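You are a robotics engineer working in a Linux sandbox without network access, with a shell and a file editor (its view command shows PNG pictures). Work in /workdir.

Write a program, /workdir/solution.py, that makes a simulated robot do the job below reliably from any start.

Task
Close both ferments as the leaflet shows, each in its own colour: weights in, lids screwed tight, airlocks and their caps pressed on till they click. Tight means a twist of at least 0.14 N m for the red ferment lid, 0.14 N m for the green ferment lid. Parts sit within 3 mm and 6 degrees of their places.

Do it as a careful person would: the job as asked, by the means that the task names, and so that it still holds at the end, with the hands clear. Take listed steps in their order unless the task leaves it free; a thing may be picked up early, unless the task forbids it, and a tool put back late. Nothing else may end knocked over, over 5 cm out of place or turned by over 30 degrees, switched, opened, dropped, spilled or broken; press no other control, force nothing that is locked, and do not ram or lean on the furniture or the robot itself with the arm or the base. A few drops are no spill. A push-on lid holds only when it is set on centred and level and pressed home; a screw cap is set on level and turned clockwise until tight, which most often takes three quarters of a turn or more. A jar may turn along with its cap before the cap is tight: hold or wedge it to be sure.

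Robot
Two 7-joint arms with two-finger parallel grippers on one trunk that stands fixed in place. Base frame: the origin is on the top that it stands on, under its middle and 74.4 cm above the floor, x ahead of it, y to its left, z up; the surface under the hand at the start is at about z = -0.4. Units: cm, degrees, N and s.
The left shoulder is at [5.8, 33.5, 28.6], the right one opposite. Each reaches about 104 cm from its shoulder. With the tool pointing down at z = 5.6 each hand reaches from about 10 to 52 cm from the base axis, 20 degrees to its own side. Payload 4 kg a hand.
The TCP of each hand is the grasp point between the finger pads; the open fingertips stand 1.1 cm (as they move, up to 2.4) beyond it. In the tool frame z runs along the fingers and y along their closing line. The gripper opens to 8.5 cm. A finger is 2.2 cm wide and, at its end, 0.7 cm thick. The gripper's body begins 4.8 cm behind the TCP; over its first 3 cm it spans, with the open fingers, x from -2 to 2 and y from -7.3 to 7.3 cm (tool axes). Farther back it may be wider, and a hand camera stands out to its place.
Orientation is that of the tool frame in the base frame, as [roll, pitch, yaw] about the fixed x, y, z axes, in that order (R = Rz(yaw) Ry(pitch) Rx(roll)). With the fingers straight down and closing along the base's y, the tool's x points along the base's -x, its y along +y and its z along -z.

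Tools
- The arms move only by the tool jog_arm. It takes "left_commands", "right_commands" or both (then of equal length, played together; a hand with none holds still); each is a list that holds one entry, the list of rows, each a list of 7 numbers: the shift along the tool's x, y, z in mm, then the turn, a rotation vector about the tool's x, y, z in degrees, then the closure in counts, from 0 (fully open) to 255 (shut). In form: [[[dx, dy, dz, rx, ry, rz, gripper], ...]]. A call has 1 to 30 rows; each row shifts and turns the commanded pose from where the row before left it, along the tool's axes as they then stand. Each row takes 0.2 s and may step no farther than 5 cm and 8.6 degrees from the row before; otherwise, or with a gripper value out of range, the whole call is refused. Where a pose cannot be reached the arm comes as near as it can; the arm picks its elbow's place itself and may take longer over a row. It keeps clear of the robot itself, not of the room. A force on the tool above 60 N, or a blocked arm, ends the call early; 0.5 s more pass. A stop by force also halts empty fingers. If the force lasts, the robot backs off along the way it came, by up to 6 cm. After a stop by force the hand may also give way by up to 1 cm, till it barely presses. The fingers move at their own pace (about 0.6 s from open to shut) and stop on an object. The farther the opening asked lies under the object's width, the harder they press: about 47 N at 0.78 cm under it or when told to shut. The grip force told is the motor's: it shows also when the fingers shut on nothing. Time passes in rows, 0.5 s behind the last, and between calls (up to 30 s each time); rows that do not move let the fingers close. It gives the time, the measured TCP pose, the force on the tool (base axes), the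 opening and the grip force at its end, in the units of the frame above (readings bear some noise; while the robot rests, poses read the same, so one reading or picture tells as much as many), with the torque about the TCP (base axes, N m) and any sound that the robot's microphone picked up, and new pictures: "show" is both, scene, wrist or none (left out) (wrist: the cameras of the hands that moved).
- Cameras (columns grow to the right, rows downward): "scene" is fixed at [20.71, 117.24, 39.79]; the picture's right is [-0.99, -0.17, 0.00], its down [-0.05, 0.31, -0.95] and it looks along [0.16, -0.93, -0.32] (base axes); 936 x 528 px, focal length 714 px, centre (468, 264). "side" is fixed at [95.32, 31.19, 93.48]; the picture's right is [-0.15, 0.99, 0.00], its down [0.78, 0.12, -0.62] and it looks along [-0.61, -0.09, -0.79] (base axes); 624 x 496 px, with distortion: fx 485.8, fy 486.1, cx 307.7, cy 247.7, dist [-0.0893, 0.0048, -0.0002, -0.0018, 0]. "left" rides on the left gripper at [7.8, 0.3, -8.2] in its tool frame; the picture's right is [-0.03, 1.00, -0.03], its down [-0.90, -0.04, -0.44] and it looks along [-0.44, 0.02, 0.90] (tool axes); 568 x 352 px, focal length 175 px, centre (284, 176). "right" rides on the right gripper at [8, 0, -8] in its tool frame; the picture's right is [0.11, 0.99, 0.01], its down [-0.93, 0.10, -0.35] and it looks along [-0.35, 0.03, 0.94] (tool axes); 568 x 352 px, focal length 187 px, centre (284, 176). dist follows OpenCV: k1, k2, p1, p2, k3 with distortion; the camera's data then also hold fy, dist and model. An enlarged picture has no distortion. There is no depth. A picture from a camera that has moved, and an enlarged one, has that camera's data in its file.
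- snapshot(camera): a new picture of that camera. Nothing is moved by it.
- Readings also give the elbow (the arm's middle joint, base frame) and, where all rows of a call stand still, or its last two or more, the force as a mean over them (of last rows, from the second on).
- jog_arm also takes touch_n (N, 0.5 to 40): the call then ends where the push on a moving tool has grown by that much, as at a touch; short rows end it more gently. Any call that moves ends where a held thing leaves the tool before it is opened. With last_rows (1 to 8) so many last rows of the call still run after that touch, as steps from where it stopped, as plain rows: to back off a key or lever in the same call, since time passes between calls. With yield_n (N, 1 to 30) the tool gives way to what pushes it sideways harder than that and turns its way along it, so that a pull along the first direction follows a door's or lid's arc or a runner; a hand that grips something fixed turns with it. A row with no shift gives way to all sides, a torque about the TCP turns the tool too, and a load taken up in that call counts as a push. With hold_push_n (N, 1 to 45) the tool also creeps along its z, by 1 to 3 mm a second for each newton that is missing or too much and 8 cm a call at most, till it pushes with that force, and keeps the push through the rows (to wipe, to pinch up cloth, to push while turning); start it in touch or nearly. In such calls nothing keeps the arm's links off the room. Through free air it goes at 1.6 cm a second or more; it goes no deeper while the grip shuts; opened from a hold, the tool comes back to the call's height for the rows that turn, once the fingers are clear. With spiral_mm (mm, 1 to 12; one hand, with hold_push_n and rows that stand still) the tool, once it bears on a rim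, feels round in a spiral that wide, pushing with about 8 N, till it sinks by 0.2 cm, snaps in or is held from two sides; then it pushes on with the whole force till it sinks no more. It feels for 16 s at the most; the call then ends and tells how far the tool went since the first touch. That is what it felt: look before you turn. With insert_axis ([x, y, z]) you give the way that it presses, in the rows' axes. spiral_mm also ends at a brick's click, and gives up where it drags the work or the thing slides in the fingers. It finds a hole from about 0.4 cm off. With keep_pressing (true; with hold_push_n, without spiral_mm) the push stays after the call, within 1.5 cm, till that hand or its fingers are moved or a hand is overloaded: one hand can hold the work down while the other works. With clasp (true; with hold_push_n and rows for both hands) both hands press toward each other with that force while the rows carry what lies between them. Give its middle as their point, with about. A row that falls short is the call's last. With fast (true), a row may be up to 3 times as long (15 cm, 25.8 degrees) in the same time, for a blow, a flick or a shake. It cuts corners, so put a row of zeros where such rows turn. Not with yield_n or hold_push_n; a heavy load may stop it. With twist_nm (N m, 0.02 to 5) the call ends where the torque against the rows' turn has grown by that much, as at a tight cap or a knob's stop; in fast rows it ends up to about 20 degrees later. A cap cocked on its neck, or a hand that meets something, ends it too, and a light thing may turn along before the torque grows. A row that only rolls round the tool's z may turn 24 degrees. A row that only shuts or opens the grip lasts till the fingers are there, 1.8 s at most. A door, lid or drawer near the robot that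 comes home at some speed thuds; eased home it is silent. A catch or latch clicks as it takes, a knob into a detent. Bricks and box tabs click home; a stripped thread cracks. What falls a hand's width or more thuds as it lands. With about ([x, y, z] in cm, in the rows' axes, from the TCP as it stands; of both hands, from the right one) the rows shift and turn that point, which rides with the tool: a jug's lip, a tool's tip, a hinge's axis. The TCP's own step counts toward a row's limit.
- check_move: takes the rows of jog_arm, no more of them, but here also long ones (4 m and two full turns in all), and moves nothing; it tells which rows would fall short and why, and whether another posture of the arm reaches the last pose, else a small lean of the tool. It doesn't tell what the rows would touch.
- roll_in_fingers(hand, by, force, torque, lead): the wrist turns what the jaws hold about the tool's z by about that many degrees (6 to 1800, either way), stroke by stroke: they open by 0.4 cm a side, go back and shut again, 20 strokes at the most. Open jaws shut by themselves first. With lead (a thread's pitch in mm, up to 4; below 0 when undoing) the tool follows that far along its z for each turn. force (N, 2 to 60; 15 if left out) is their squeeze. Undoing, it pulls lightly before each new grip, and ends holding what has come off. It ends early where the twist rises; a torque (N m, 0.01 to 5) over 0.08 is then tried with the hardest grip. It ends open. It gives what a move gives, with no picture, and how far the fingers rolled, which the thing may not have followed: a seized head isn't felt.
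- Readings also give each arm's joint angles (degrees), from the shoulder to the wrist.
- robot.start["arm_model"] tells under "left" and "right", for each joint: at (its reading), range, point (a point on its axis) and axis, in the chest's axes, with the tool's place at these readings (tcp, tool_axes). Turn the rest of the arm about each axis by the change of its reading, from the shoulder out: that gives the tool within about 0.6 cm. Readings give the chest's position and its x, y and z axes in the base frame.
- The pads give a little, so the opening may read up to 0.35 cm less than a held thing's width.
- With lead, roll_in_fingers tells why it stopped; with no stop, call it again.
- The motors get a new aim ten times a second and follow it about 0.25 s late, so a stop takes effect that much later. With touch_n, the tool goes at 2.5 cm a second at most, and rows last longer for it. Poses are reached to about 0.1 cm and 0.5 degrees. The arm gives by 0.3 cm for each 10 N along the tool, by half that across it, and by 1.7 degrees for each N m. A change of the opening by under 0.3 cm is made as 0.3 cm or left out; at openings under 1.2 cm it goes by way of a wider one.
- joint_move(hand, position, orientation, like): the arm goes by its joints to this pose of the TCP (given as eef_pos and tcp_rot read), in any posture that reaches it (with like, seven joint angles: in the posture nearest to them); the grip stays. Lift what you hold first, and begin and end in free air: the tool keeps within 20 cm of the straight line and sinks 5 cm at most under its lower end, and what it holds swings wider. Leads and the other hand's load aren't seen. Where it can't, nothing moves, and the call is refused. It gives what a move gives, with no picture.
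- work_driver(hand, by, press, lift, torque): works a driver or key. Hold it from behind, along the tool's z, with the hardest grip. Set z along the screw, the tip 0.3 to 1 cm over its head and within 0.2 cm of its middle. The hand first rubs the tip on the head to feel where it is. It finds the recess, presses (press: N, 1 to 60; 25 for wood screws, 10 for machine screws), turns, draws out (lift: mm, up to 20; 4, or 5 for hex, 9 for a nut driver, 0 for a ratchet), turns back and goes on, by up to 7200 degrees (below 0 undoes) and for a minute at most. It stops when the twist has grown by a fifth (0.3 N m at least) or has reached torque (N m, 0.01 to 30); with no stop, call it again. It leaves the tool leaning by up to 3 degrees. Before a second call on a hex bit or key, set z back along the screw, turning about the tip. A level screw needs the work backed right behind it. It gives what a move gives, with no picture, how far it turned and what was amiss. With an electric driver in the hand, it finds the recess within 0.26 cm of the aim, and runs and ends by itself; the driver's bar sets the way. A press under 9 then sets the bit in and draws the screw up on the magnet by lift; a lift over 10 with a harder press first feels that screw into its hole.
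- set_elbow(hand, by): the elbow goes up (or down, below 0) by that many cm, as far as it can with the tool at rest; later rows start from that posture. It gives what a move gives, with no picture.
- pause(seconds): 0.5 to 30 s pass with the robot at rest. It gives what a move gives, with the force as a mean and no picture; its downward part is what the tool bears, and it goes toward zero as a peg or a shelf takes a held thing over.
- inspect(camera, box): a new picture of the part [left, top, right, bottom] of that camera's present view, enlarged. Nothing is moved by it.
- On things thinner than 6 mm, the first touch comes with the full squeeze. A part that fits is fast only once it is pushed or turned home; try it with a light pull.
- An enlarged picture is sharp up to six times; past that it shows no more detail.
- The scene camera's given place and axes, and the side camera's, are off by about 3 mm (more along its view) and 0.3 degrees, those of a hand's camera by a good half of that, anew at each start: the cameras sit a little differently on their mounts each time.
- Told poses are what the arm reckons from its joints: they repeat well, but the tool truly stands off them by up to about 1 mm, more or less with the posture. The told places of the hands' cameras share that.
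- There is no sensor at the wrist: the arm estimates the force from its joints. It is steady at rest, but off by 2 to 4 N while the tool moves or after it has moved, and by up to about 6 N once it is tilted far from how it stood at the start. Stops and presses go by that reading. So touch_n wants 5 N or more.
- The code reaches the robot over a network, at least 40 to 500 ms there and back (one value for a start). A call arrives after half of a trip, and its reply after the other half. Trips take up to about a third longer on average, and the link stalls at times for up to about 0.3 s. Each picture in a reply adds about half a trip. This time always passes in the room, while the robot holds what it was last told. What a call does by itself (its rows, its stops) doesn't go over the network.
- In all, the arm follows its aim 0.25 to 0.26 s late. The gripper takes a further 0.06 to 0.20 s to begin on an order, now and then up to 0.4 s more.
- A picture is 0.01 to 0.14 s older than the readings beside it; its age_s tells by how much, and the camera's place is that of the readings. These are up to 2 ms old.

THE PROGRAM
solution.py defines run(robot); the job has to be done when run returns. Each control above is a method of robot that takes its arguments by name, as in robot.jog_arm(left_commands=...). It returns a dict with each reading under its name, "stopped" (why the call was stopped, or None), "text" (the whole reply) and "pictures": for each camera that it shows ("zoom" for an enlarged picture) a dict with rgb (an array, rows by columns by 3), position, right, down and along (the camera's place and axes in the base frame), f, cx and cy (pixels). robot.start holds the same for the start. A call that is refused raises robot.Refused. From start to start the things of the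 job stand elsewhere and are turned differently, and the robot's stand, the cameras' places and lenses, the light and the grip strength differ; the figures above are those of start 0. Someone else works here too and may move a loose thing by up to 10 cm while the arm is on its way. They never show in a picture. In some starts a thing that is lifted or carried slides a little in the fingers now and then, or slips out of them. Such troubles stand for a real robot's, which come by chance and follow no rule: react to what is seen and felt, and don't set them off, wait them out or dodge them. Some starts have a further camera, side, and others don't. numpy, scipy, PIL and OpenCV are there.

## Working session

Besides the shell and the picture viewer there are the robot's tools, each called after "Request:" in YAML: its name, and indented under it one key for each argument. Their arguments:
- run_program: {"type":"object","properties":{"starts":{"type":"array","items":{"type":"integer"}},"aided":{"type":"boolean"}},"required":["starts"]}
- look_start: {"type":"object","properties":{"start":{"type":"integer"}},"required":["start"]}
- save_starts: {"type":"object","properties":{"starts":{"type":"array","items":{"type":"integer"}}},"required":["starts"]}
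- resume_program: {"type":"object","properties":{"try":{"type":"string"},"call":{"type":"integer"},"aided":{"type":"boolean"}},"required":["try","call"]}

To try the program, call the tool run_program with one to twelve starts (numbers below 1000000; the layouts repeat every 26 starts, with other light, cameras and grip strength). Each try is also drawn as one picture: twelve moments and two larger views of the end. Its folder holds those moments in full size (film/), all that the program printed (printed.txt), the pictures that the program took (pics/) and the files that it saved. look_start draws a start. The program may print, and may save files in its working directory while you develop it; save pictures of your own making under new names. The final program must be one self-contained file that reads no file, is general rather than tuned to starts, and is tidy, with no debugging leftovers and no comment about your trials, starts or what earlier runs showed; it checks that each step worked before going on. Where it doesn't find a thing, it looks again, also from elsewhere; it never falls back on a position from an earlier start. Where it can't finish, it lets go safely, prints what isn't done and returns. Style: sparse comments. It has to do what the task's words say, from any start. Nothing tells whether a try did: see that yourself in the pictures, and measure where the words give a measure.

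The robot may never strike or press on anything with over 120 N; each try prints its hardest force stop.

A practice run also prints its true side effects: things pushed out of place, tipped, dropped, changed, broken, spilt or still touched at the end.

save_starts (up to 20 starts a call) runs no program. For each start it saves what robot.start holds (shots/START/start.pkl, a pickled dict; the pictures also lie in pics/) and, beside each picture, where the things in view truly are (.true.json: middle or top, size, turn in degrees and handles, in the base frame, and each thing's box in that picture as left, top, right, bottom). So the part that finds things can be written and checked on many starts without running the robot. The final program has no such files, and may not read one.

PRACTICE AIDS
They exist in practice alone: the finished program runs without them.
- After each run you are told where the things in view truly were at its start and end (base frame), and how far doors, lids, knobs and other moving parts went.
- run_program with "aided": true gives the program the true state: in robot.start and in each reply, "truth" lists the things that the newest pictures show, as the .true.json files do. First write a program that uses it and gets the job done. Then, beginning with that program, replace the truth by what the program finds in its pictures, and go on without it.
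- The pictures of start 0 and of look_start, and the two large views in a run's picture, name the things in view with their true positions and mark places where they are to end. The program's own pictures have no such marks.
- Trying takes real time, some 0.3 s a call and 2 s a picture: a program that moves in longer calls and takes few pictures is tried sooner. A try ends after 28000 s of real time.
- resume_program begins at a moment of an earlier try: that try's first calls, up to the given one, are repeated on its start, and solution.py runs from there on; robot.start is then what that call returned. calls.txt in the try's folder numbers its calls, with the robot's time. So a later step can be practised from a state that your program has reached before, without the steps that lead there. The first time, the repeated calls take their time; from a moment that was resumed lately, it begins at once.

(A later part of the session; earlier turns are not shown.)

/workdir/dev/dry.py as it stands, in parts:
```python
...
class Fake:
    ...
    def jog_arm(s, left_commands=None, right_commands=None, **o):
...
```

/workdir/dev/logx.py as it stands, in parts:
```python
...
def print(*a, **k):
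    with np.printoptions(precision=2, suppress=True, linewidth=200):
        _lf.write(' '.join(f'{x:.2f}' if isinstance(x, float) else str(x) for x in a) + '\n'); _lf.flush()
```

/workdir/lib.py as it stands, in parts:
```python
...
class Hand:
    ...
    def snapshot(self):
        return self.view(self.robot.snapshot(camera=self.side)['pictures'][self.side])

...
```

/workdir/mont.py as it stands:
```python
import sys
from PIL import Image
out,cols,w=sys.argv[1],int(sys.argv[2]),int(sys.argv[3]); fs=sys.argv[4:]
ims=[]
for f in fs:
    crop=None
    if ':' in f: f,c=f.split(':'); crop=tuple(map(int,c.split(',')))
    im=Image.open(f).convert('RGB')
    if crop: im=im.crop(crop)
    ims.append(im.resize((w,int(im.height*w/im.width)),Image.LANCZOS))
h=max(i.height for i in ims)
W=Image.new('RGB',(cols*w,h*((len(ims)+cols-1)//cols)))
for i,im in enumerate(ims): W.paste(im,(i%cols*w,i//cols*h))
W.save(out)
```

```bash
cd /workdir && python3 mont.py tmp/a.png 3 420 runs/049_start303/pics/{398,400,405,412,414,416}_zoom.png && echo ok
```

```text
ok
```

```bash
cd /workdir && cat > solution.py <<'EOF'
def run(robot):
    print(robot.start['text'])
    for t in robot.start.get('truth', []):
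        print(t['name'], t['centre'], t.get('tilt'))
    for c in ('right', 'side'):
        r = robot.snapshot(camera=c)
    r = robot.inspect(camera='side', box=[60, 60, 300, 250])
    for t in r.get('truth', []):
        print(t['name'], t['centre'], t.get('tilt'))
EOF
```

```text
(no output)
```

Request:
resume_program:
  try: "049_start303"
  call: 409
  aided: true

```text
start 303: the program ran to its end; ended at 635 s after 3 calls; force stops 0; side effects: none; picture: runs/050_start303/film.png
truly, at the start (base frame, cm): ferment stand middle [21.6, 1.8, 1.5], turned -63.0 degrees; chilli jar middle [43.1, 20.7, 2.8], turned 83.0 degrees; pickle weight middle [25.7, 23.9, 2.5], turned -115.0 degrees; airlock bell middle [27.4, 41.7, 3.0], turned 63.0 degrees; gherkin jar middle [24.6, -46.0, 6.8], turned -104.0 degrees; pickle weight middle [15.4, -45.1, 2.5], turned -98.0 degrees; airlock bell middle [29.1, -22.5, 0.9], turned 174.0 degrees; red ferment lid middle [27.3, 47.1, 1.8], turned -154.0 degrees; red airlock middle [20.9, 32.1, 2.7], turned -97.0 degrees; red airlock cap middle [39.9, 40.3, 1.4], turned 70.0 degrees; green ferment lid middle [16.6, -36.2, 2.1], turned -98.0 degrees; green airlock middle [24.2, -27.4, 2.7], turned -111.0 degrees; green airlock cap middle [16.6, -26.3, 1.7], turned -126.0 degrees; butter muslin middle [55.3, -1.4, 3.0], its own corners [[42.6, 2.4, 3.7], [50.3, -8.6, 0.3], [55.1, -13.0, 1.8], [55.2, -0.8, 6.4]], 28% lying open; enamel tray middle [53.0, -4.5, 1.1], turned -96.0 degrees; blue t-shirt middle [53.4, -36.3, 3.1], its own corners (two of the hem, then the upper outer ends) [[55.9, -35.2, 0.0], [54.8, -38.9, 1.2], [51.1, -29.0, 0.0], [55.9, -43.9, 0.0]], the middle of its top edge [48.8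, -35.2, 0.0], 20% lying open
truly, at the end (base frame, cm): ferment stand middle [21.6, 1.8, 1.5], turned -63.0 degrees; chilli jar middle [19.4, 7.0, 7.1], turned -120.0 degrees; pickle weight middle [19.4, 7.0, 10.6], turned -111.0 degrees; airlock bell middle [27.4, 41.7, 3.0], turned 63.0 degrees; gherkin jar middle [16.3, -17.6, 2.8], turned -139.0 degrees; pickle weight middle [19.2, -20.9, 2.6], turned -141.0 degrees; airlock bell middle [29.1, -22.5, 0.9], turned 174.0 degrees; red ferment lid middle [19.4, 7.0, 12.6], turned -27.0 degrees; red airlock middle [20.9, 31.8, 2.7], turned -96.0 degrees; red airlock cap middle [39.9, 40.3, 1.4], turned 70.0 degrees; green ferment lid middle [20.1, -21.9, 2.9], turned -138.0 degrees; green airlock middle [24.1, -27.6, 2.7], turned -121.0 degrees; green airlock cap middle [16.6, -26.3, 1.7], turned -126.0 degrees; enamel tray middle [53.0, -4.5, 1.1], turned -96.0 degrees; butter muslin middle [55.3, -1.4, 3.0], its own corners [[42.6, 2.4, 3.7], [50.3, -8.6, 0.3], [55.1, -13.0, 1.8], [55.2, -0.8, 6.4]], 28% lying open; gherkin board middle [21.0, -37.3, 1.1], turned -98.0 degrees
clock: 633.8
left_eef_pos: [18.15, 71.99, 39.84]
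left_tcp_rot: [179.6, 0.0, 72.6]
left_contact_force: [-0.2, -0.7, 0.4]
left_moment: [0.13, -0.17, 0.12]
left_gripper_width: 3.72
left_gripper_force: 0.0
left_joint angles: [-56.1, 13.1, 23.1, 75.5, -5.5, 92.5, 5.8]
left_elbow: [11.01, 41.39, 69.49]
right_eef_pos: [24.3, -2.85, 5.82]
right_tcp_rot: [-179.9, -0.5, -21.6]
right_contact_force: [-0.3, -1.0, -1.6]
right_moment: [0.13, 0.04, 0.13]
right_gripper_width: 5.21
right_gripper_force: 0.1
right_joint angles: [93.5, 37.7, 48.9, 124.6, -47.1, 38.3, -32.7]
right_elbow: [5.2, -6.9, 61.58]
right joints allow a turn about the tool's z of: [110.0, -320.0]
chest position: [-0.0, 0.0, 28.61]
chest axes: [[1.0, 0.0, 0.0], [0.0, 1.0, 0.0], [0.0, 0.0, 1.0]]
ferment stand [21.6, 1.8, 1.5] 0
chilli jar [19.4, 7.0, 7.1] 0
pickle weight [19.4, 7.0, 10.6] 0
airlock bell [27.4, 41.7, 3.0] 0
gherkin jar [16.4, -17.6, 2.8] 90
pickle weight [19.2, -20.9, 2.6] 93
airlock bell [29.1, -22.5, 0.9] 89
red ferment lid [19.4, 7.0, 12.6] 0
red airlock [20.9, 31.8, 2.7] 90
red airlock cap [39.9, 40.3, 1.4] 31
green ferment lid [20.1, -21.9, 2.9] 90
green airlock [24.1, -27.6, 2.7] 90
green airlock cap [16.6, -26.3, 1.7] 0
enamel tray [53.0, -4.5, 1.1] 0
butter muslin [55.3, -1.4, 3.0] None
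gherkin board [21.0, -37.3, 1.1] 0
ferment stand [21.6, 1.8, 1.5] 0
chilli jar [19.4, 7.0, 7.1] 0
pickle weight [19.4, 7.0, 10.6] 0
airlock bell [27.4, 41.7, 3.0] 0
gherkin jar [16.4, -17.6, 2.8] 90
pickle weight [19.2, -20.9, 2.6] 92
airlock bell [29.1, -22.5, 0.9] 89
red ferment lid [19.4, 7.0, 12.6] 0
red airlock [20.9, 31.8, 2.7] 90
red airlock cap [39.9, 40.3, 1.4] 31
green ferment lid [20.1, -21.9, 2.9] 90
green airlock [24.1, -27.6, 2.7] 90
green airlock cap [16.6, -26.3, 1.7] 0
enamel tray [53.0, -4.5, 1.1] 0
butter muslin [55.3, -1.4, 3.0] None
gherkin board [21.0, -37.3, 1.1] 0
```

Request:
resume_program:
  try: "049_start303"
  call: 402
  aided: true

```text
start 303: the program ran to its end; ended at 618 s after 3 calls; force stops 0; side effects: none; picture: runs/051_start303/film.png
truly, at the start (base frame, cm): ferment stand middle [21.6, 1.8, 1.5], turned -63.0 degrees; chilli jar middle [43.1, 20.7, 2.8], turned 83.0 degrees; pickle weight middle [25.7, 23.9, 2.5], turned -115.0 degrees; airlock bell middle [27.4, 41.7, 3.0], turned 63.0 degrees; gherkin jar middle [24.6, -46.0, 6.8], turned -104.0 degrees; pickle weight middle [15.4, -45.1, 2.5], turned -98.0 degrees; airlock bell middle [29.1, -22.5, 0.9], turned 174.0 degrees; red ferment lid middle [27.3, 47.1, 1.8], turned -154.0 degrees; red airlock middle [20.9, 32.1, 2.7], turned -97.0 degrees; red airlock cap middle [39.9, 40.3, 1.4], turned 70.0 degrees; green ferment lid middle [16.6, -36.2, 2.1], turned -98.0 degrees; green airlock middle [24.2, -27.4, 2.7], turned -111.0 degrees; green airlock cap middle [16.6, -26.3, 1.7], turned -126.0 degrees; butter muslin middle [55.3, -1.4, 3.0], its own corners [[42.6, 2.4, 3.7], [50.3, -8.6, 0.3], [55.1, -13.0, 1.8], [55.2, -0.8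, 6.4]], 28% lying open; enamel tray middle [53.0, -4.5, 1.1], turned -96.0 degrees; blue t-shirt middle [53.4, -36.3, 3.1], its own corners (two of the hem, then the upper outer ends) [[55.9, -35.2, 0.0], [54.8, -38.9, 1.2], [51.1, -29.0, 0.0], [55.9, -43.9, 0.0]], the middle of its top edge [48.8, -35.2, 0.0], 20% lying open
truly, at the end (base frame, cm): ferment stand middle [21.6, 1.8, 1.5], turned -63.0 degrees; chilli jar middle [19.4, 7.0, 7.1], turned -120.0 degrees; pickle weight middle [19.4, 7.0, 10.6], turned -111.0 degrees; airlock bell middle [27.4, 41.7, 3.0], turned 63.0 degrees; gherkin jar middle [24.3, -3.0, 7.1], turned -75.0 degrees; pickle weight middle [24.3, -3.0, 10.6], turned -7.0 degrees; airlock bell middle [29.1, -22.5, 0.9], turned 174.0 degrees; red ferment lid middle [19.4, 7.0, 12.6], turned -27.0 degrees; red airlock middle [20.9, 31.8, 2.7], turned -96.0 degrees; red airlock cap middle [39.9, 40.3, 1.4], turned 70.0 degrees; green ferment lid middle [24.3, -3.0, 12.8], turned 44.0 degrees; green airlock middle [24.1, -27.6, 2.7], turned -121.0 degrees; green airlock cap middle [16.6, -26.3, 1.7], turned -126.0 degrees; enamel tray middle [53.0, -4.5, 1.1], turned -96.0 degrees; butter muslin middle [55.3, -1.4, 3.0], its own corners [[42.6, 2.4, 3.7], [50.3, -8.6, 0.3], [55.1, -13.0, 1.8], [55.2, -0.8, 6.4]], 28% lying open; gherkin board middle [21.0, -37.3, 1.1], turned -98.0 degrees
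clock: 617.4
left_eef_pos: [18.15, 71.99, 39.84]
left_tcp_rot: [179.6, 0.0, 72.6]
left_contact_force: [-0.3, -0.6, 0.4]
left_moment: [0.13, -0.19, 0.11]
left_gripper_width: 3.72
left_gripper_force: 0.0
left_joint angles: [-56.1, 13.1, 23.1, 75.5, -5.5, 92.5, 5.8]
left_elbow: [11.01, 41.39, 69.49]
right_eef_pos: [24.31, -2.91, 17.55]
right_tcp_rot: [179.9, -0.2, -146.8]
right_contact_force: [0.0, -2.1, -0.8]
right_moment: [0.36, 0.0, 0.05]
right_gripper_width: 7.49
right_gripper_force: 0.1
right_joint angles: [9.4, 63.5, -102.5, 113.4, 60.7, 89.9, 87.4]
right_elbow: [43.1, -28.2, 47.88]
right joints allow a turn about the tool's z of: [320.0, -100.0]
chest position: [-0.0, 0.0, 28.61]
chest axes: [[1.0, 0.0, 0.0], [0.0, 1.0, 0.0], [0.0, 0.0, 1.0]]
ferment stand [21.6, 1.8, 1.5] 0
chilli jar [19.4, 7.0, 7.1] 0
pickle weight [19.4, 7.0, 10.6] 0
airlock bell [27.4, 41.7, 3.0] 0
gherkin jar [24.3, -3.0, 7.1] 0
pickle weight [24.3, -3.0, 10.6] 0
airlock bell [29.1, -22.5, 0.9] 89
red ferment lid [19.4, 7.0, 12.6] 0
red airlock [20.9, 31.8, 2.7] 90
red airlock cap [39.9, 40.3, 1.4] 31
green ferment lid [24.3, -3.0, 12.8] 0
green airlock [24.1, -27.6, 2.7] 90
green airlock cap [16.6, -26.3, 1.7] 0
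enamel tray [53.0, -4.5, 1.1] 0
butter muslin [55.3, -1.4, 3.0] None
gherkin board [21.0, -37.3, 1.1] 0
ferment stand [21.6, 1.8, 1.5] 0
chilli jar [19.4, 7.0, 7.1] 0
pickle weight [19.4, 7.0, 10.6] 0
airlock bell [27.4, 41.7, 3.0] 0
gherkin jar [24.3, -3.0, 7.1] 0
pickle weight [24.3, -3.0, 10.6] 0
airlock bell [29.1, -22.5, 0.9] 89
red ferment lid [19.4, 7.0, 12.6] 0
red airlock [20.9, 31.8, 2.7] 90
red airlock cap [39.9, 40.3, 1.4] 31
green ferment lid [24.3, -3.0, 12.8] 0
green airlock [24.1, -27.6, 2.7] 90
green airlock cap [16.6, -26.3, 1.7] 0
enamel tray [53.0, -4.5, 1.1] 0
butter muslin [55.3, -1.4, 3.0] None
gherkin board [21.0, -37.3, 1.1] 0
```

Request:
resume_program:
  try: "049_start303"
  call: 403
  aided: true

```text
start 303: the program ran to its end; ended at 623 s after 3 calls; force stops 0; side effects: none; picture: runs/052_start303/film.png
truly, at the start (base frame, cm): ferment stand middle [21.6, 1.8, 1.5], turned -63.0 degrees; chilli jar middle [43.1, 20.7, 2.8], turned 83.0 degrees; pickle weight middle [25.7, 23.9, 2.5], turned -115.0 degrees; airlock bell middle [27.4, 41.7, 3.0], turned 63.0 degrees; gherkin jar middle [24.6, -46.0, 6.8], turned -104.0 degrees; pickle weight middle [15.4, -45.1, 2.5], turned -98.0 degrees; airlock bell middle [29.1, -22.5, 0.9], turned 174.0 degrees; red ferment lid middle [27.3, 47.1, 1.8], turned -154.0 degrees; red airlock middle [20.9, 32.1, 2.7], turned -97.0 degrees; red airlock cap middle [39.9, 40.3, 1.4], turned 70.0 degrees; green ferment lid middle [16.6, -36.2, 2.1], turned -98.0 degrees; green airlock middle [24.2, -27.4, 2.7], turned -111.0 degrees; green airlock cap middle [16.6, -26.3, 1.7], turned -126.0 degrees; butter muslin middle [55.3, -1.4, 3.0], its own corners [[42.6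, 2.4, 3.7], [50.3, -8.6, 0.3], [55.1, -13.0, 1.8], [55.2, -0.8, 6.4]], 28% lying open; enamel tray middle [53.0, -4.5, 1.1], turned -96.0 degrees; blue t-shirt middle [53.4, -36.3, 3.1], its own corners (two of the hem, then the upper outer ends) [[55.9, -35.2, 0.0], [54.8, -38.9, 1.2], [51.1, -29.0, 0.0], [55.9, -43.9, 0.0]], the middle of its top edge [48.8, -35.2, 0.0], 20% lying open
truly, at the end (base frame, cm): ferment stand middle [21.6, 1.8, 1.5], turned -63.0 degrees; chilli jar middle [19.4, 7.0, 7.1], turned -120.0 degrees; pickle weight middle [19.4, 7.0, 10.6], turned -111.0 degrees; airlock bell middle [27.4, 41.7, 3.0], turned 63.0 degrees; gherkin jar middle [24.3, -3.0, 7.1], turned -75.0 degrees; pickle weight middle [24.3, -3.0, 10.6], turned -7.0 degrees; airlock bell middle [29.1, -22.5, 0.9], turned 174.0 degrees; red ferment lid middle [19.4, 7.0, 12.6], turned -27.0 degrees; red airlock middle [20.9, 31.8, 2.7], turned -96.0 degrees; red airlock cap middle [39.9, 40.3, 1.4], turned 70.0 degrees; green ferment lid middle [24.3, -3.0, 12.8], turned 44.0 degrees; green airlock middle [24.1, -27.6, 2.7], turned -121.0 degrees; green airlock cap middle [16.6, -26.3, 1.7], turned -126.0 degrees; enamel tray middle [53.0, -4.5, 1.1], turned -96.0 degrees; butter muslin middle [55.3, -1.4, 3.0], its own corners [[42.6, 2.4, 3.7], [50.3, -8.6, 0.3], [55.1, -13.0, 1.8], [55.2, -0.8, 6.4]], 28% lying open; gherkin board middle [21.0, -37.3, 1.1], turned -98.0 degrees
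clock: 622.7
left_eef_pos: [18.15, 71.99, 39.84]
left_tcp_rot: [179.6, 0.0, 72.6]
left_contact_force: [-0.2, -0.7, 0.5]
left_moment: [0.14, -0.18, 0.12]
left_gripper_width: 3.72
left_gripper_force: 0.0
left_joint angles: [-56.1, 13.1, 23.1, 75.4, -5.5, 92.5, 5.8]
left_elbow: [11.01, 41.39, 69.49]
right_eef_pos: [24.36, -2.96, 17.57]
right_tcp_rot: [179.9, -0.1, -146.9]
right_contact_force: [-1.9, -0.8, -1.7]
right_moment: [0.11, -0.32, 0.03]
right_gripper_width: 7.49
right_gripper_force: 0.1
right_joint angles: [55.1, 15.9, -3.8, 114.9, 1.2, 49.2, 153.5]
right_elbow: [13.0, -23.9, 69.08]
chest position: [-0.0, 0.0, 28.61]
chest axes: [[1.0, 0.0, 0.0], [0.0, 1.0, 0.0], [0.0, 0.0, 1.0]]
ferment stand [21.6, 1.8, 1.5] 0
chilli jar [19.4, 7.0, 7.1] 0
pickle weight [19.4, 7.0, 10.6] 0
airlock bell [27.4, 41.7, 3.0] 0
gherkin jar [24.3, -3.0, 7.1] 0
pickle weight [24.3, -3.0, 10.6] 0
airlock bell [29.1, -22.5, 0.9] 89
red ferment lid [19.4, 7.0, 12.6] 0
red airlock [20.9, 31.8, 2.7] 90
red airlock cap [39.9, 40.3, 1.4] 31
green ferment lid [24.3, -3.0, 12.8] 0
green airlock [24.1, -27.6, 2.7] 90
green airlock cap [16.6, -26.3, 1.7] 0
enamel tray [53.0, -4.5, 1.1] 0
butter muslin [55.3, -1.4, 3.0] None
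gherkin board [21.0, -37.3, 1.1] 0
ferment stand [21.6, 1.8, 1.5] 0
chilli jar [19.4, 7.0, 7.1] 0
pickle weight [19.4, 7.0, 10.6] 0
airlock bell [27.4, 41.7, 3.0] 0
gherkin jar [24.3, -3.0, 7.1] 0
pickle weight [24.3, -3.0, 10.6] 0
airlock bell [29.1, -22.5, 0.9] 89
red ferment lid [19.4, 7.0, 12.6] 0
red airlock [20.9, 31.8, 2.7] 90
red airlock cap [39.9, 40.3, 1.4] 31
green ferment lid [24.3, -3.0, 12.8] 0
green airlock [24.1, -27.6, 2.7] 90
green airlock cap [16.6, -26.3, 1.7] 0
enamel tray [53.0, -4.5, 1.1] 0
butter muslin [55.3, -1.4, 3.0] None
gherkin board [21.0, -37.3, 1.1] 0
```

```bash
cd /workdir && cat src/00_head.py src/10_chain.py src/50_plan.py
```

```text
"""Close two small ferments: jars into the stand, then weights, lids, airlocks, bells and caps.

Every part is a body of revolution, found by fitting its outline in the hand cameras.
Lengths are in cm and angles in degrees. A part's pose is its foot (the middle of its
underside) and its axis (which points up once it is fitted).
"""
import contextlib
import functools
import itertools
import re
from dataclasses import dataclass, field

import cv2
import numpy as np
from scipy import ndimage
from scipy.spatial.transform import Rotation

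X, Y, UP = np.eye(3)


class Setback(Exception):
    """A step did not work; it may be tried again after a new look."""


class Dropped(Setback):
    """The held part has left the fingers."""


class Lost(Setback):
    """The stand, or what is on it, is not where it was."""


def norm(v):
    return np.linalg.norm(v, axis=-1)


def unit(v):
    v = np.asarray(v, float)
    return v / np.maximum(norm(v), 1e-9)[..., None]


def dot(a, b):
    return np.einsum('...i,...i->...', a, b)


def angle(a, b):
    return np.degrees(np.arccos(np.clip(dot(unit(a), unit(b)), -1, 1)))


def turn(axis, degrees):
    return Rotation.from_rotvec(unit(axis) * np.radians(degrees)[..., None]).as_matrix()


def direction(tilt, azimuth):
    """Unit vectors that lean by tilt from the vertical toward azimuth."""
    t, a = np.broadcast_arrays(np.radians(tilt), np.radians(azimuth))
    return np.stack([np.sin(t) * np.cos(a), np.sin(t) * np.sin(a), np.cos(t)], -1)


def bearing(v):
    return np.degrees(np.arctan2(v[..., 1], v[..., 0]))


def wrap(degrees):
    return (degrees + 180) % 360 - 180


def ramp(value, low, high):
    return np.clip((value - low) / (high - low), 0, 1)


def frame(z, x):
    """Axes (as columns) with this z, and with x as near to the given one as can be."""
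    z = unit(z)
    y = unit(np.cross(z, x))
    return np.stack(np.broadcast_arrays(np.cross(y, z), y, z), -1)


def any_frame(z):
    return frame(z, X if abs(z[2]) > 0.7 else UP)


def swing(a, b):
    """The least rotation that takes direction a to b."""
    return turn(np.cross(a, b), angle(a, b))


def at_height(point, z):
    return np.array([point[0], point[1], z])


def grid(*axes):
    return np.stack(np.meshgrid(*axes, indexing='ij'), -1).reshape(-1, len(axes)).astype(float)


def circle(radius, height=0.0, count=16):
    return radius * direction(90, np.arange(count) * 360 / count) + height * UP


@dataclass
class Pose:
    """A place and axes (as columns); both may carry leading batch dimensions."""
    p: np.ndarray
    rot: np.ndarray = field(default_factory=lambda: np.eye(3))

    def __post_init__(self):
        batch = np.broadcast_shapes(self.p.shape[:-1], self.rot.shape[:-2])
        self.p, self.rot = np.broadcast_to(self.p, batch + (3,)), np.broadcast_to(self.rot, batch + (3, 3))

    @property
    def axis(self):
        return self.rot[..., 2]

    @property
    def flat(self):
        return Pose(self.p.reshape(-1, 3), self.rot.reshape(-1, 3, 3))

    def at(self, height):
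        return self.p + height * self.axis

    def shifted(self, by):
        return Pose(self.p + by, self.rot)

    def advanced(self, by):
        return Pose(self.at(by), self.rot)

    def spun(self, degrees):
        return Pose(self.p, self.rot @ turn(UP, degrees))

    def place(self, points):
        return self.p[..., None, :] + points @ self.rot.swapaxes(-1, -2)

    def inverse(self):
        rot = self.rot.swapaxes(-1, -2)
        return Pose(-dot(rot, self.p[..., None, :]), rot)

    def near(self, other, distance, degrees):
        spin = Rotation.from_matrix(self.rot.T @ other.rot).magnitude()
        return norm(self.p - other.p) < distance and np.degrees(spin) < degrees

    def __matmul__(self, other):
        return Pose(self.p + dot(self.rot, other.p[..., None, :]), self.rot @ other.rot)

    def __getitem__(self, index):
        return Pose(self.p[index], self.rot[index])


ORIGIN = Pose(np.zeros(3))
DOWN = frame(-UP, X)
# ---------------------------------------------------------------- arm and gripper geometry

class Chain:
    """Kinematics of one arm. Postures are planned with the elbow straight up."""

    def __init__(self, model, chest, chest_axes):
        axes = np.array(chest_axes)
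        self.low, self.high = np.transpose(model['range']).astype(float)
        # A stretched elbow counts as a joint's end.
        self.low[3] += 18
        self.points = np.array(model['point']) @ axes + chest
        self.axes = unit(np.array(model['axis']) @ axes)
        self.tcp = np.array(model['tcp']) @ axes + chest
        self.rot = (np.array(model['tool_axes']) @ axes).T
        upright = self._forward(-np.array([model['at']]))
        self.points, self.axes, self.tcp, self.rot = (item[0] for item in upright)
        self.signs = np.sign(self.axes.sum(1))
        self.shoulder = at_height(self.points[0], self.points[1, 2])
        self.upper, self.fore = np.diff(self.points[[1, 3, 5], 2])
        self.offset = self.points[5, 1] - self.points[0, 1]
        self.wrist = self.rot.T @ (self.points[5] - self.tcp)

    def _forward(self, q):
        rot, shift = np.tile(np.eye(3), (len(q), 1, 1)), np.zeros((len(q), 3))
        points, axes = [], []
        for point, axis, degrees in zip(self.points, self.axes, q.T):
            points.append(rot @ point + shift)
            axes.append(rot @ axis)
            rot = rot @ turn(axis, degrees)
            shift = points[-1] - rot @ point
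        return np.stack(points, 1), np.stack(axes, 1), rot @ self.tcp + shift, rot @ self.rot

    def forward(self, q):
        return Pose(*self._forward(q)[2:])

    def spine(self, q):
        """Points along the middle of the arm, from the shoulder to the TCP."""
        points, _, tcp, _ = self._forward(q)
        knots = [points[:, 1], points[:, 3], points[:, 5], tcp]
        return np.concatenate([np.linspace(a, b, 8, axis=1) for a, b in itertools.pairwise(knots)], 1)

    def solve(self, poses):
        """Both wrist solutions for each pose, shaped (n, 2, 7)."""
        p, rot = poses.flat.p, poses.flat.rot
        wrist = p + rot @ self.wrist - self.shoulder
        out = np.sqrt(np.maximum(norm(wrist[:, :2]) ** 2 - self.offset ** 2, 1))
        azimuth = bearing(wrist) - np.degrees(np.arctan2(self.offset, out))
        span = out ** 2 + wrist[:, 2] ** 2 - self.upper ** 2 - self.fore ** 2
        elbow = np.arccos(np.clip(span / (2 * self.upper * self.fore), -1, 1))
        inner = np.arctan2(self.fore * np.sin(elbow), self.upper + self.fore * np.cos(elbow))
        lean, elbow = np.degrees(np.arctan2(out, wrist[:, 2]) - inner), np.degrees(elbow)
        rest = (turn(UP, azimuth) @ turn(Y, lean + elbow)).swapaxes(1, 2) @ rot @ self.rot.T
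        roll, bend = bearing(rest[:, :, 2]), angle(rest[:, :, 2], UP)
        spin = bearing(rest[:, 2] * [-1, 1, 1])
        q = np.stack([azimuth, lean, 0 * lean, elbow, roll, bend, spin], -1)
        flipped = q * [1, 1, 1, 1, 1, -1, 1] + [0, 0, 0, 0, 180, 0, 180]
        return wrap(np.stack([q, flipped], 1) * self.signs)

    def nearest(self, poses, like):
        """The postures that continue from `like`; they may lie beyond the joints' ends."""
        like = np.atleast_2d(like)[:, None]
        change = wrap(self.solve(poses) - like)
        best = np.abs(change).sum(-1).argmin(1)
        return (like + change)[np.arange(len(best)), best]

    def easiest(self, poses):
        both = self.solve(poses)
        return both[np.arange(len(both)), self.strain(both).argmin(1)]

    def slack(self, q):
        """Degrees left to the nearest end of a joint."""
        return np.minimum(q - self.low, self.high - q).min(-1)

    def raised(self, q, top, span):
        """The posture with its tool at least this high and its wrist at most this far out, as the joints allow."""
        pose = self.forward(q[None])
        out = at_height(pose.p[0] + pose.rot[0] @ self.wrist - self.shoulder, 0)
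        moved = pose.shifted(max(top - pose.p[0, 2], 0) * UP - max(norm(out) - span, 0) * unit(out))
        return self.nearest(moved, q)[0].clip(np.minimum(self.low + 8, q), np.maximum(self.high - 8, q))

    def strain(self, q):
        """How awkward the postures are; infinite where they can't be taken."""
        slack = self.slack(q)
        cost = (q[..., 6] / 170) ** 4 + (q[..., 4] / 110) ** 2 + np.maximum(0, 1 - slack / 12) ** 2
        cost = cost + 0.6 * ramp(np.abs(q[..., 5]), 20, 0) + 0.8 * (q[..., 5] < 0) + 1.5 * ramp(q[..., 3], 60, 20)
        return np.where(slack > 2, cost, np.inf)


OPEN = 8.5


def fingertips(opening):
    return grid([0], [-opening / 2, opening / 2], [reach(opening)])


def reach(width):
    """How far the fingertips stand beyond the TCP at this opening."""
    return np.sqrt(5.715 ** 2 - (width / 2 - 0.6) ** 2) - 3.315


def tool_blocks(width):
    """The gripper and wrist as convex clouds of points in the tool frame, the two pads first."""
    inner, tip = width / 2, reach(width)
    pad = np.vstack([grid([-1.1, 0, 1.1], [inner, inner + 0.72], tip - np.array([0.35, 1.2, 2.4, 3.7])),
                     grid([-0.8, 0, 0.8], [inner, inner + 0.72], [tip])])
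    back = grid([-0.75, 0.75], [inner + 0.7, inner + 1.35], tip - np.array([0.7, 2.0, 3.7]))
    knuckle = np.vstack([grid([-1.9, 0, 1.9], [inner + 0.1, inner + 1.4], [tip - 3.9, tip - 5.2]),
                         grid([-1.4, 1.4], [inner + 3.2], [tip - 4.6, tip - 5.8])])
    link = np.vstack([knuckle[-4:], grid([-1.4, 1.4], [6.3 + 0.15 * inner], [-6.2 - 0.6 * inner, -9]),
                      grid([-1.9, 1.9], [inner + 0.1], [tip - 4.6]), grid([-1.9, 1.9], [1.0], [-8])])
    blocks = [block * [1, side, 1] for block in (pad, back, knuckle, link) for side in (1, -1)]
    blocks.append(np.vstack([grid([-1.7, 0, 1.7], [-2, 0, 2], [-4.8]), grid([-1.7, 1.7], [-4.2, 4.2], [-8])]))
    blocks.append(np.vstack([circle(4.0, z, 10) for z in (-10, -13, -19, -23)]))
    blocks.append(np.vstack([circle(5.0, z, 10) for z in (-27, -31, -35)]))
    blocks.append(grid([6.4, 9.9], [-1.9, 1.9], [-8.0, -11.5]))
    blocks.append(grid([-5.8], [-1.9, 1.9], [-8.1, -11.9]))
    blocks.append(circle(8.2, -14.5, 14))
    return blocks
# ---------------------------------------------------------------- choosing grasps and ways

YAWS = np.arange(0, 360, 15)
DETOUR, TOO_COSTLY = 3, 7


@dataclass
class Grasp:
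    """A way to hold a part: `held` is its pose in the tool frame; direct ones allow fitting it."""
    held: Pose
    width: float
    direct: bool
    cost: float


def grasps(kind, width, height, depth, leans, direct, cost=0.0):
    """Grasps with the axis, at this height, lying depth behind the fingertips and leaning off the tool."""
    found = []
    for lean in {wrap(sign * lean) for lean in leans for sign in (1, -1)}:
        tool = Pose(height * UP, DOWN @ turn(Y, lean)).advanced(depth - reach(width))
        if SHAPES[kind].distance(tool.place(np.vstack(tool_blocks(width)[8:]))).min() > 0.4:
            found.append(Grasp(tool.inverse(), width, direct, cost + 0.5 * min(abs(lean) / 60, 1.5)))
    return found


GRASPS = {
    'jar': (grasps('jar', 6.0, 7.2, 0, [0], True) + grasps('jar', 6.0, 7.8, 1.3, [15, 30, 45], True, 0.4)
            + grasps('jar', 6.0, 6.8, 1.3, range(45, 95, 9), True, 0.3)
            + grasps('jar', 6.0, 5.5, 1.3, range(45, 95, 9), True)
            + grasps('jar', 6.0, 3.0, 1.3, [90, 120, 140], False)),
    'weight': (grasps('weight', 1.38, 1.75, 0, [0], True) + grasps('weight', 1.38, 2.3, 0.5, [20, 40, 60], False)
               + grasps('weight', 4.3, 0.6, 0.4, range(0, 181, 20), False, 0.3)),
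    'lid': grasps('lid', 6.1, 0.3, 0, [0], True) + grasps('lid', 6.1, 0.9, 0.4, range(20, 181, 10), False),
    'airlock': (grasps('airlock', 3.2, 5.5, 0, [0], True) + grasps('airlock', 3.2, 6.0, 0.9, range(15, 91, 15), True)
                + grasps('airlock', 3.2, 4.2, 0.9, [70, 90], True, 0.6)
                + grasps('airlock', 3.2, 7.4, 0.9, [50, 70, 90], True, 0.6)
                + grasps('airlock', 3.2, 5.5, 0.25, [90], False)
                + grasps('airlock', 3.2, 3.6, 0.7, [90, 105, 125, 145], False)),
    'bell': (grasps('bell', 2.1, 2.6, 0, [0], True) + grasps('bell', 2.1, 3.1, 0.6, range(15, 91, 15), True)
             + grasps('bell', 2.1, 3.0, 0.3, [45, 60], True, 0.3)
             + grasps('bell', 2.1, 1.2, 0.6, [90, 115, 140], False)),
    'cap': grasps('cap', 3.82, 0.3, 0, [0], True) + grasps('cap', 3.82, 0.7, 0.2, range(20, 181, 10), False),
}
# The tilts at which a part may be set down: up to 55 degrees it settles upright, at 90 it stays lying.
RESTS = {'jar': (0, 8, 90), 'weight': (0, 15, 30, 45, 55), 'lid': (0, 15, 30, 45, 55, 90),
         'airlock': (90,), 'bell': (0, 8, 90), 'cap': (0, 15, 30, 45, 90)}


@dataclass
class Pick:
    hand: Hand
    grasp: Grasp
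    tool: Pose
    opening: float
    cost: float
    rest: Pose = None

    @property
    def hover(self):
        return self.tool.advanced(-8)

    def __lt__(self, other):
        return self.cost < other.cost


def pinch(gaps, wanted, weight):
    """The cost of gaps that are narrower than wanted; steep once they close."""
    cost = weight * np.maximum(1 - gaps / wanted, 0) ** 2 + 10 * np.maximum(-gaps, 0)
    return cost.max(-1) + 2 * cost.mean(-1)


def crowding(world, tools, opening, without=()):
    """The cost of how near the tool comes to things at each of these poses."""
    blocks = tool_blocks(opening)
    gaps, fingers = world.gaps(tools.place(np.vstack(blocks)), without), sum(map(len, blocks[:4]))
    return pinch(gaps[..., :fingers], 0.5, 1.2) + pinch(gaps[..., fingers:], 2.5, 3)


def effort(hand, tools, also=()):
    """The cost of reaching each pose, and the poses in `also` from it in the same posture."""
    chain = hand.chain
    postures = chain.easiest(tools)
    strains = [chain.strain(postures)] + [chain.strain(chain.nearest(other, postures)) for other in also]
    bulges = tools.place(np.array([chain.wrist, chain.wrist / 2, 0.6 * hand.mount.p]))
    beside_other = pinch(norm(bulges[..., :2] - chain.shoulder[:2] * [1, -1]) - 12, 13, 1.6)
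    at_mast = 10 * ramp(-bearing((bulges[:, 0] - chain.shoulder) * hand.mirror), 92, 102)
    return np.max(strains, axis=0) + beside_other + at_mast + np.abs(postures - hand.posture).max(1) / 700


def placings(world, hand, part, held, width, targets, rise):
    """The least cost and its tool pose for bringing a held part down from `rise` to any of the targets."""
    tools = targets @ held.inverse()
    costs = effort(hand, tools, [tools.shifted(rise * UP), tools.advanced(-6)])
    able = costs < max(costs.min() + 2, TOO_COSTLY)
    costs[~able] = np.inf
    if able.any():
        without = [other for other in world.parts.values() if other is part or other.fitted
                   and other.kind != 'lid' and norm((other.pose.p - targets.p[0])[:2]) < 1]
        costs[able] += np.maximum(crowding(world, tools[able], width + 1, without),
                                  crowding(world, tools[able].advanced(-5), width + 1, without))
    return costs.min(), tools[costs.argmin()]


def goal_of(world, part, held, width):
    """Where the part is let go: on its seat, or as near it as the fingers can follow."""
    seat = world.seat(part)
    if part.kind != 'bell':
        return seat
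    free_length = held.inverse().place(tool_blocks(width)[0])[:, 2].min()
    return seat.advanced(part.entry - free_length + 0.15)


def fitting(world, hand, part, held, width):
    """The cost and the tool pose of the best way to bring a held part to its seat."""
    return placings(world, hand, part, held, width, goal_of(world, part, held, width).spun(YAWS), part.entry + 5)


def picks(world, hands, part, pose, direct):
    """For each hand and grasp, the best way to take the part at this pose; the cheapest first."""
    found = []
    for hand, grasp in itertools.product(hands, GRASPS[part.kind]):
        if direct and not grasp.direct:
            continue
        tools = Pose(pose.p, any_frame(pose.axis)).spun(YAWS) @ grasp.held.inverse()
        costs = grasp.cost + effort(hand, tools, [tools.advanced(-8), tools.shifted(8 * UP)])
        costs += 2 * tools.rot[:, 2, 1] ** 2 + 0.004 * norm(pose.p - hand.chain.shoulder)
        able = (costs < TOO_COSTLY) & (tools.axis[:, 2] < 0.1)
        if able.any():
            tools, options = tools[able], []
            costs = costs[able] + crowding(world, tools, grasp.width, [part]) / 2
            for bump in part.bumps:
                costs += ramp(norm(tools.place(fingertips(grasp.width)) - bump).min(1), 2, 0)
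            for slack, price in ((2.2, 0), (1.1, 0.3), (0.45, 1.1)):
                opening = grasp.width + slack
                way = [crowding(world, tools.advanced(-back), opening, [part]) for back in (0, 3, 8)]
                total = costs + price + 0.3 * slack * len(part.bumps) + np.max(way, axis=0)
                options.append(Pick(hand, grasp, tools[total.argmin()], opening, total.min()))
            found.append(min(options))
    return sorted(found)


def direct_pick(world, hands, part, pose):
    """The best pick that takes the part from this pose straight to its seat."""
    best = Pick(None, None, None, 0, 4 * TOO_COSTLY)
    for pick in picks(world, hands, part, pose, True):
        if pick < best:
            pick.cost += fitting(world, pick.hand, part, pick.grasp.held, pick.grasp.width)[0]
            best = min(best, pick)
    return best


def free_spots(world, hand, part):
    """Level places with room to set the part down, each with the cost of going on from there."""
    hands = [hand, hand.other]
    groups = [board.place(grid(np.arange(-8, 9, 2), np.arange(-5, 6, 2), [THICK])) for board in world.boards]
    groups += [world.stand.place(grid(side * np.arange(0, 25, 3), np.arange(-18, 19, 3), [0])) for side in (1, -1)]
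    chosen = []
    for spots in groups:
        around = world.gaps(spots[:, None] + np.vstack([circle(r, 3, 8) for r in (1, 3, 5)]), [part]).min(1)
        tools = Pose(spots + 3 * UP, DOWN)[:, None].spun(YAWS[::6])
        strains = np.sort([effort(one, tools.flat).reshape(len(spots), -1).min(1) for one in hands], axis=0)
        room = around + 0.2 * world.gaps(spots + 6 * UP, [part]) - 0.02 * np.abs(spots[:, 0] - 34)
        # One place for the nearer hand, and one that both reach.
        merits = np.where(around > 2, room - strains, -np.inf)
        for i in {merit.argmax() for merit in merits if np.isfinite(merit.max())}:
            chosen.append((spots[i], direct_pick(world, hands, part, Pose(spots[i])).cost))
    return chosen


def resting_place(world, hand, part, held, width, spots):
    """The cost, tool pose and final pose of the best way to set a held part down."""
    options, prices = [(np.inf, None, None)], {tilt: tilt / 25 for tilt in RESTS[part.kind]}
    if part.pose.axis[2] < -0.2:
        # Failing all else, an overturned part is moved as it lies to where there is room to right it.
        prices[angle(part.pose.axis, UP)] = TOO_COSTLY + DETOUR
    for (spot, onward), tilt in itertools.product(spots, prices):
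        for rot in turn(Y, [tilt, -tilt][:1 + (tilt > 0)]):
            local = Pose(at_height(-rot[:, 2] * part.shape.height / 2, part.shape.underside(rot[:, 2])), rot)
            cost, tool = placings(world, hand, part, held, width, Pose(spot).spun(YAWS) @ local, 8)
            cost += onward + prices[tilt] + 0.005 * norm(spot - part.pose.p)
            options.append((cost, tool, tool @ held if tilt >= 90 else Pose(spot)))
    return min(options, key=lambda option: option[0])


def choose_pick(world, hands, part):
    """The best pick from which the part can be fitted, or else be set down to be taken anew."""
    best = direct_pick(world, hands, part, part.pose)
    if best.cost > DETOUR + 1:
        spots = free_spots(world, hands[0], part)
        for pick in picks(world, hands, part, part.pose, False)[:12]:
            cost, _, pick.rest = resting_place(world, pick.hand, part, pick.grasp.held, pick.grasp.width, spots)
            pick.cost += cost + DETOUR
            best = min(best, pick)
    if best.hand is None:
        raise Setback(f'no way to take the {part}')
    return best


def paced(chain, knots):
    """Postures from knot to knot, straight in the joints and a row apart."""
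    fine = np.vstack([np.linspace(a, b, 40) for a, b in itertools.pairwise(knots)])
    poses = chain.forward(fine)
    steps = poses[:-1].inverse() @ poses[1:]
    rows = np.maximum(norm(steps.p) / 4, np.degrees(Rotation.from_matrix(steps.rot).magnitude()) / 7)
    clock = np.concatenate([[0], np.cumsum(rows + 1e-6)])
    ticks = np.linspace(0, clock[-1], int(clock[-1]) + 2)
    return np.stack([np.interp(ticks, clock, joint) for joint in fine.T], 1)


def clearance(world, hand, postures, without=()):
    """How near the arm and its load come to anything in each posture."""
    spine = hand.chain.spine(postures)
    other_arm = hand.other.chain.spine(hand.other.read('joint angles')[None])[0]
    return np.min([world.gaps(hand.chain.forward(postures).place(hand.cloud), [hand.part, *without]).min(1),
                   world.gaps(spine[:, 8:16]).min(1) - 4,
                   norm(spine[:, :, None] - other_arm).min((1, 2)) - 12.5], axis=0)


def route(world, hand, posture):
    """Postures that lead to this one, raised and drawn in as far as things require."""
    options = []
    for span, top in itertools.product((100, 55, 40), world.table + np.array([0, 14, 20, 27, 35, 45])):
        corners = [hand.chain.raised(end, top, span) for end in (hand.posture, posture)]
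        postures = paced(hand.chain, [hand.posture, *corners, posture])
        gaps = clearance(world, hand, postures)[1:-1, None]
        cramped = np.sum(pinch(gaps, 3.5, 3) + pinch(gaps, 1, 30))
        options.append((cramped + 0.1 * len(postures), postures))
        if cramped < 0.1:
            break
    postures = min(options, key=lambda option: option[0])[1]
    gaps = clearance(world, hand, postures, [part for part in world.parts.values() if part.astray])
    if gaps.min() < min(gaps[0] - 0.2, np.clip(gaps[-1] - 0.2, -0.5, 0.3)):
        raise Setback(f'no free way for the {hand.side} hand')
    return postures


def turning_room(world, hand, lid, way=1):
    """How far the tool can turn over the lid: clockwise, or with way = -1 back."""
    steps = np.arange(5, 161 - way * hand.roll, 5)
    body = np.vstack(tool_blocks(OPEN)[6:-1])
    swept = hand.pose.spun(way * np.r_[0, steps]).place(body)
    gaps = world.gaps(swept, [lid, *world.stack(lid.ferment)], posts=False).min(1)
    room = 5 * np.cumprod(gaps[1:] > min(gaps[0] - 0.1, 0.7)).sum()
    down = [0, 0, 10 * (hand.pose.p - world.seat(lid).at(3))[2], 0, 0, 0]
    turns = hand.playable([down] + [[0, 0, 0, 0, 0, 15 * way]] * (room // 15 + 2)) - 1
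    return np.clip(15 * turns - 10, 0, room)


def overlooks(hand, point, rings):
    """Tool poses, fingers down, that have the camera on these rings (radius, height) over the point."""
    eyes = point + np.vstack([circle(radius, height, 8) for radius, height in rings])
    tools = Pose(eyes)[:, None] @ ORIGIN.spun(YAWS[::3]) @ Pose(np.zeros(3), DOWN) @ Pose(-hand.mount.p)
    return tools.flat


def vantages(world, hand, shape, pose, tools, count, without, endwise):
    """Tool poses, out of these, from which the shape is best seen from different sides, or endwise its foot."""
    points = pose.place(shape.ring_points)
    eyes = (tools @ hand.mount).p
    seen = np.mean(hand.would_see(tools, points) & ~world.hides(points, eyes, without), axis=1)
    costs = effort(hand, tools) + 0.02 * norm(tools.p - tools.p.mean(0)) + 3 * (1 - seen + ramp(seen, 0.3, 0))
    gaps = world.gaps(tools.place(hand.cloud), [hand.part])
    costs += np.where(gaps.min(1) > 0.8, pinch(gaps, 3, 4), np.inf)
    costs += 3 * endwise * ramp(angle(pose.p - eyes, pose.axis), 60, 80)
    if np.isinf(costs.min()):
        raise Setback(f'no room for the {hand.side} hand to look')
    chosen = []
    for _ in range(count):
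        chosen.append(costs.argmin())
        costs += 4 * ramp(angle(eyes - pose.p, eyes[chosen[-1]] - pose.p), 24, 5)
        costs += angle(tools.rot[..., 0], tools.rot[chosen[-1], :, 0]) / 300
    return [tools[i] for i in reversed(chosen)]
```

```bash
cd /workdir && cat > solution.py <<'EOF'
def run(robot):
    print('\n'.join(l for l in robot.start['text'].split('\n') if not l.startswith(('left', 'chest'))))
    for t in robot.start.get('truth', []):
        if 'gherkin jar' in t['name'] or 'green ferment lid' in t['name']: print(t['name'], t['centre'], t.get('tilt'))
EOF
```

```text
(no output)
```

Request:
resume_program:
  try: "049_start303"
  call: 408
  aided: true

```text
start 303: the program ran to its end; ended at 628 s after 0 calls; force stops 0; side effects: fj lid green is still touched; picture: runs/053_start303/film.png
truly, at the start (base frame, cm): ferment stand middle [21.6, 1.8, 1.5], turned -63.0 degrees; chilli jar middle [43.1, 20.7, 2.8], turned 83.0 degrees; pickle weight middle [25.7, 23.9, 2.5], turned -115.0 degrees; airlock bell middle [27.4, 41.7, 3.0], turned 63.0 degrees; gherkin jar middle [24.6, -46.0, 6.8], turned -104.0 degrees; pickle weight middle [15.4, -45.1, 2.5], turned -98.0 degrees; airlock bell middle [29.1, -22.5, 0.9], turned 174.0 degrees; red ferment lid middle [27.3, 47.1, 1.8], turned -154.0 degrees; red airlock middle [20.9, 32.1, 2.7], turned -97.0 degrees; red airlock cap middle [39.9, 40.3, 1.4], turned 70.0 degrees; green ferment lid middle [16.6, -36.2, 2.1], turned -98.0 degrees; green airlock middle [24.2, -27.4, 2.7], turned -111.0 degrees; green airlock cap middle [16.6, -26.3, 1.7], turned -126.0 degrees; butter muslin middle [55.3, -1.4, 3.0], its own corners [[42.6, 2.4, 3.7], [50.3, -8.6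, 0.3], [55.1, -13.0, 1.8], [55.2, -0.8, 6.4]], 28% lying open; enamel tray middle [53.0, -4.5, 1.1], turned -96.0 degrees; blue t-shirt middle [53.4, -36.3, 3.1], its own corners (two of the hem, then the upper outer ends) [[55.9, -35.2, 0.0], [54.8, -38.9, 1.2], [51.1, -29.0, 0.0], [55.9, -43.9, 0.0]], the middle of its top edge [48.8, -35.2, 0.0], 20% lying open
truly, at the end (base frame, cm): ferment stand middle [21.6, 1.8, 1.5], turned -63.0 degrees; chilli jar middle [19.4, 7.0, 7.1], turned -120.0 degrees; pickle weight middle [19.4, 7.0, 10.6], turned -111.0 degrees; airlock bell middle [27.4, 41.7, 3.0], turned 63.0 degrees; gherkin jar middle [24.3, -3.0, 7.1], turned -75.0 degrees; airlock bell middle [29.1, -22.5, 0.9], turned 174.0 degrees; red ferment lid middle [19.4, 7.0, 12.6], turned -27.0 degrees; red airlock middle [20.9, 31.8, 2.7], turned -96.0 degrees; red airlock cap middle [39.9, 40.3, 1.4], turned 70.0 degrees; green ferment lid middle [24.3, -2.9, 12.8], turned 44.0 degrees; green airlock middle [24.1, -27.6, 2.7], turned -121.0 degrees; green airlock cap middle [16.6, -26.3, 1.7], turned -126.0 degrees; enamel tray middle [53.0, -4.5, 1.1], turned -96.0 degrees; butter muslin middle [55.3, -1.4, 3.0], its own corners [[42.6, 2.4, 3.7], [50.3, -8.6, 0.3], [55.1, -13.0, 1.8], [55.2, -0.8, 6.4]], 28% lying open; gherkin board middle [21.0, -37.3, 1.1], turned -98.0 degrees; chilli board middle [28.4, 33.0, 1.1], turned -102.0 degrees
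clock: 627.7
right_eef_pos: [24.36, -2.9, 13.82]
right_tcp_rot: [179.9, -0.2, -147.0]
right_contact_force: [0.0, -1.4, -0.7]
right_mean force: [0.03, -1.46, -0.51]
right_moment: [0.13, -0.06, 0.1]
right_gripper_width: 6.08
right_gripper_force: 42.5
right_joint angles: [54.9, 20.0, -4.3, 118.1, 1.9, 42.1, 152.7]
right_elbow: [14.71, -21.58, 68.1]
right joints allow a turn about the tool's z of: [340.0, -100.0]
gherkin jar [24.3, -3.0, 7.1] 0
green ferment lid [24.3, -2.9, 12.8] 0
```

```bash
cd /workdir && ls runs/050_start303/film && cat > solution.py <<'EOF'
def show(r):
    print(r['right_eef_pos'], r['right_tcp_rot'], r['right_contact_force'], r['right_moment'], r['right_gripper_width'], r['right_joint angles'], r['stopped'],
          [l for l in r['text'].split('\n') if not l.startswith(('left', 'chest', 'right', 'clock'))],
          [(t['centre'], t.get('tilt'), t['yaw']) for t in r.get('truth', []) if 'gherkin jar' in t['name'] or 'green ferment lid' in t['name']])
def run(robot):
    show(robot.start)
    c = round(255 * (1 - 5.2 / 8.5))
    for i in range(10):
        show(robot.jog_arm(right_commands=[[[0, 0, 0, 0, 0, 7.75, c]] * 3], hold_push_n=13, keep_pressing=True, show='both'))
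EOF
```

```text
00_0s.png
01_23s.png
02_48s.png
03_74s.png
04_124s.png
05_171s.png
06_218s.png
07_271s.png
08_336s.png
09_416s.png
10_519s.png
11_635s.png
```

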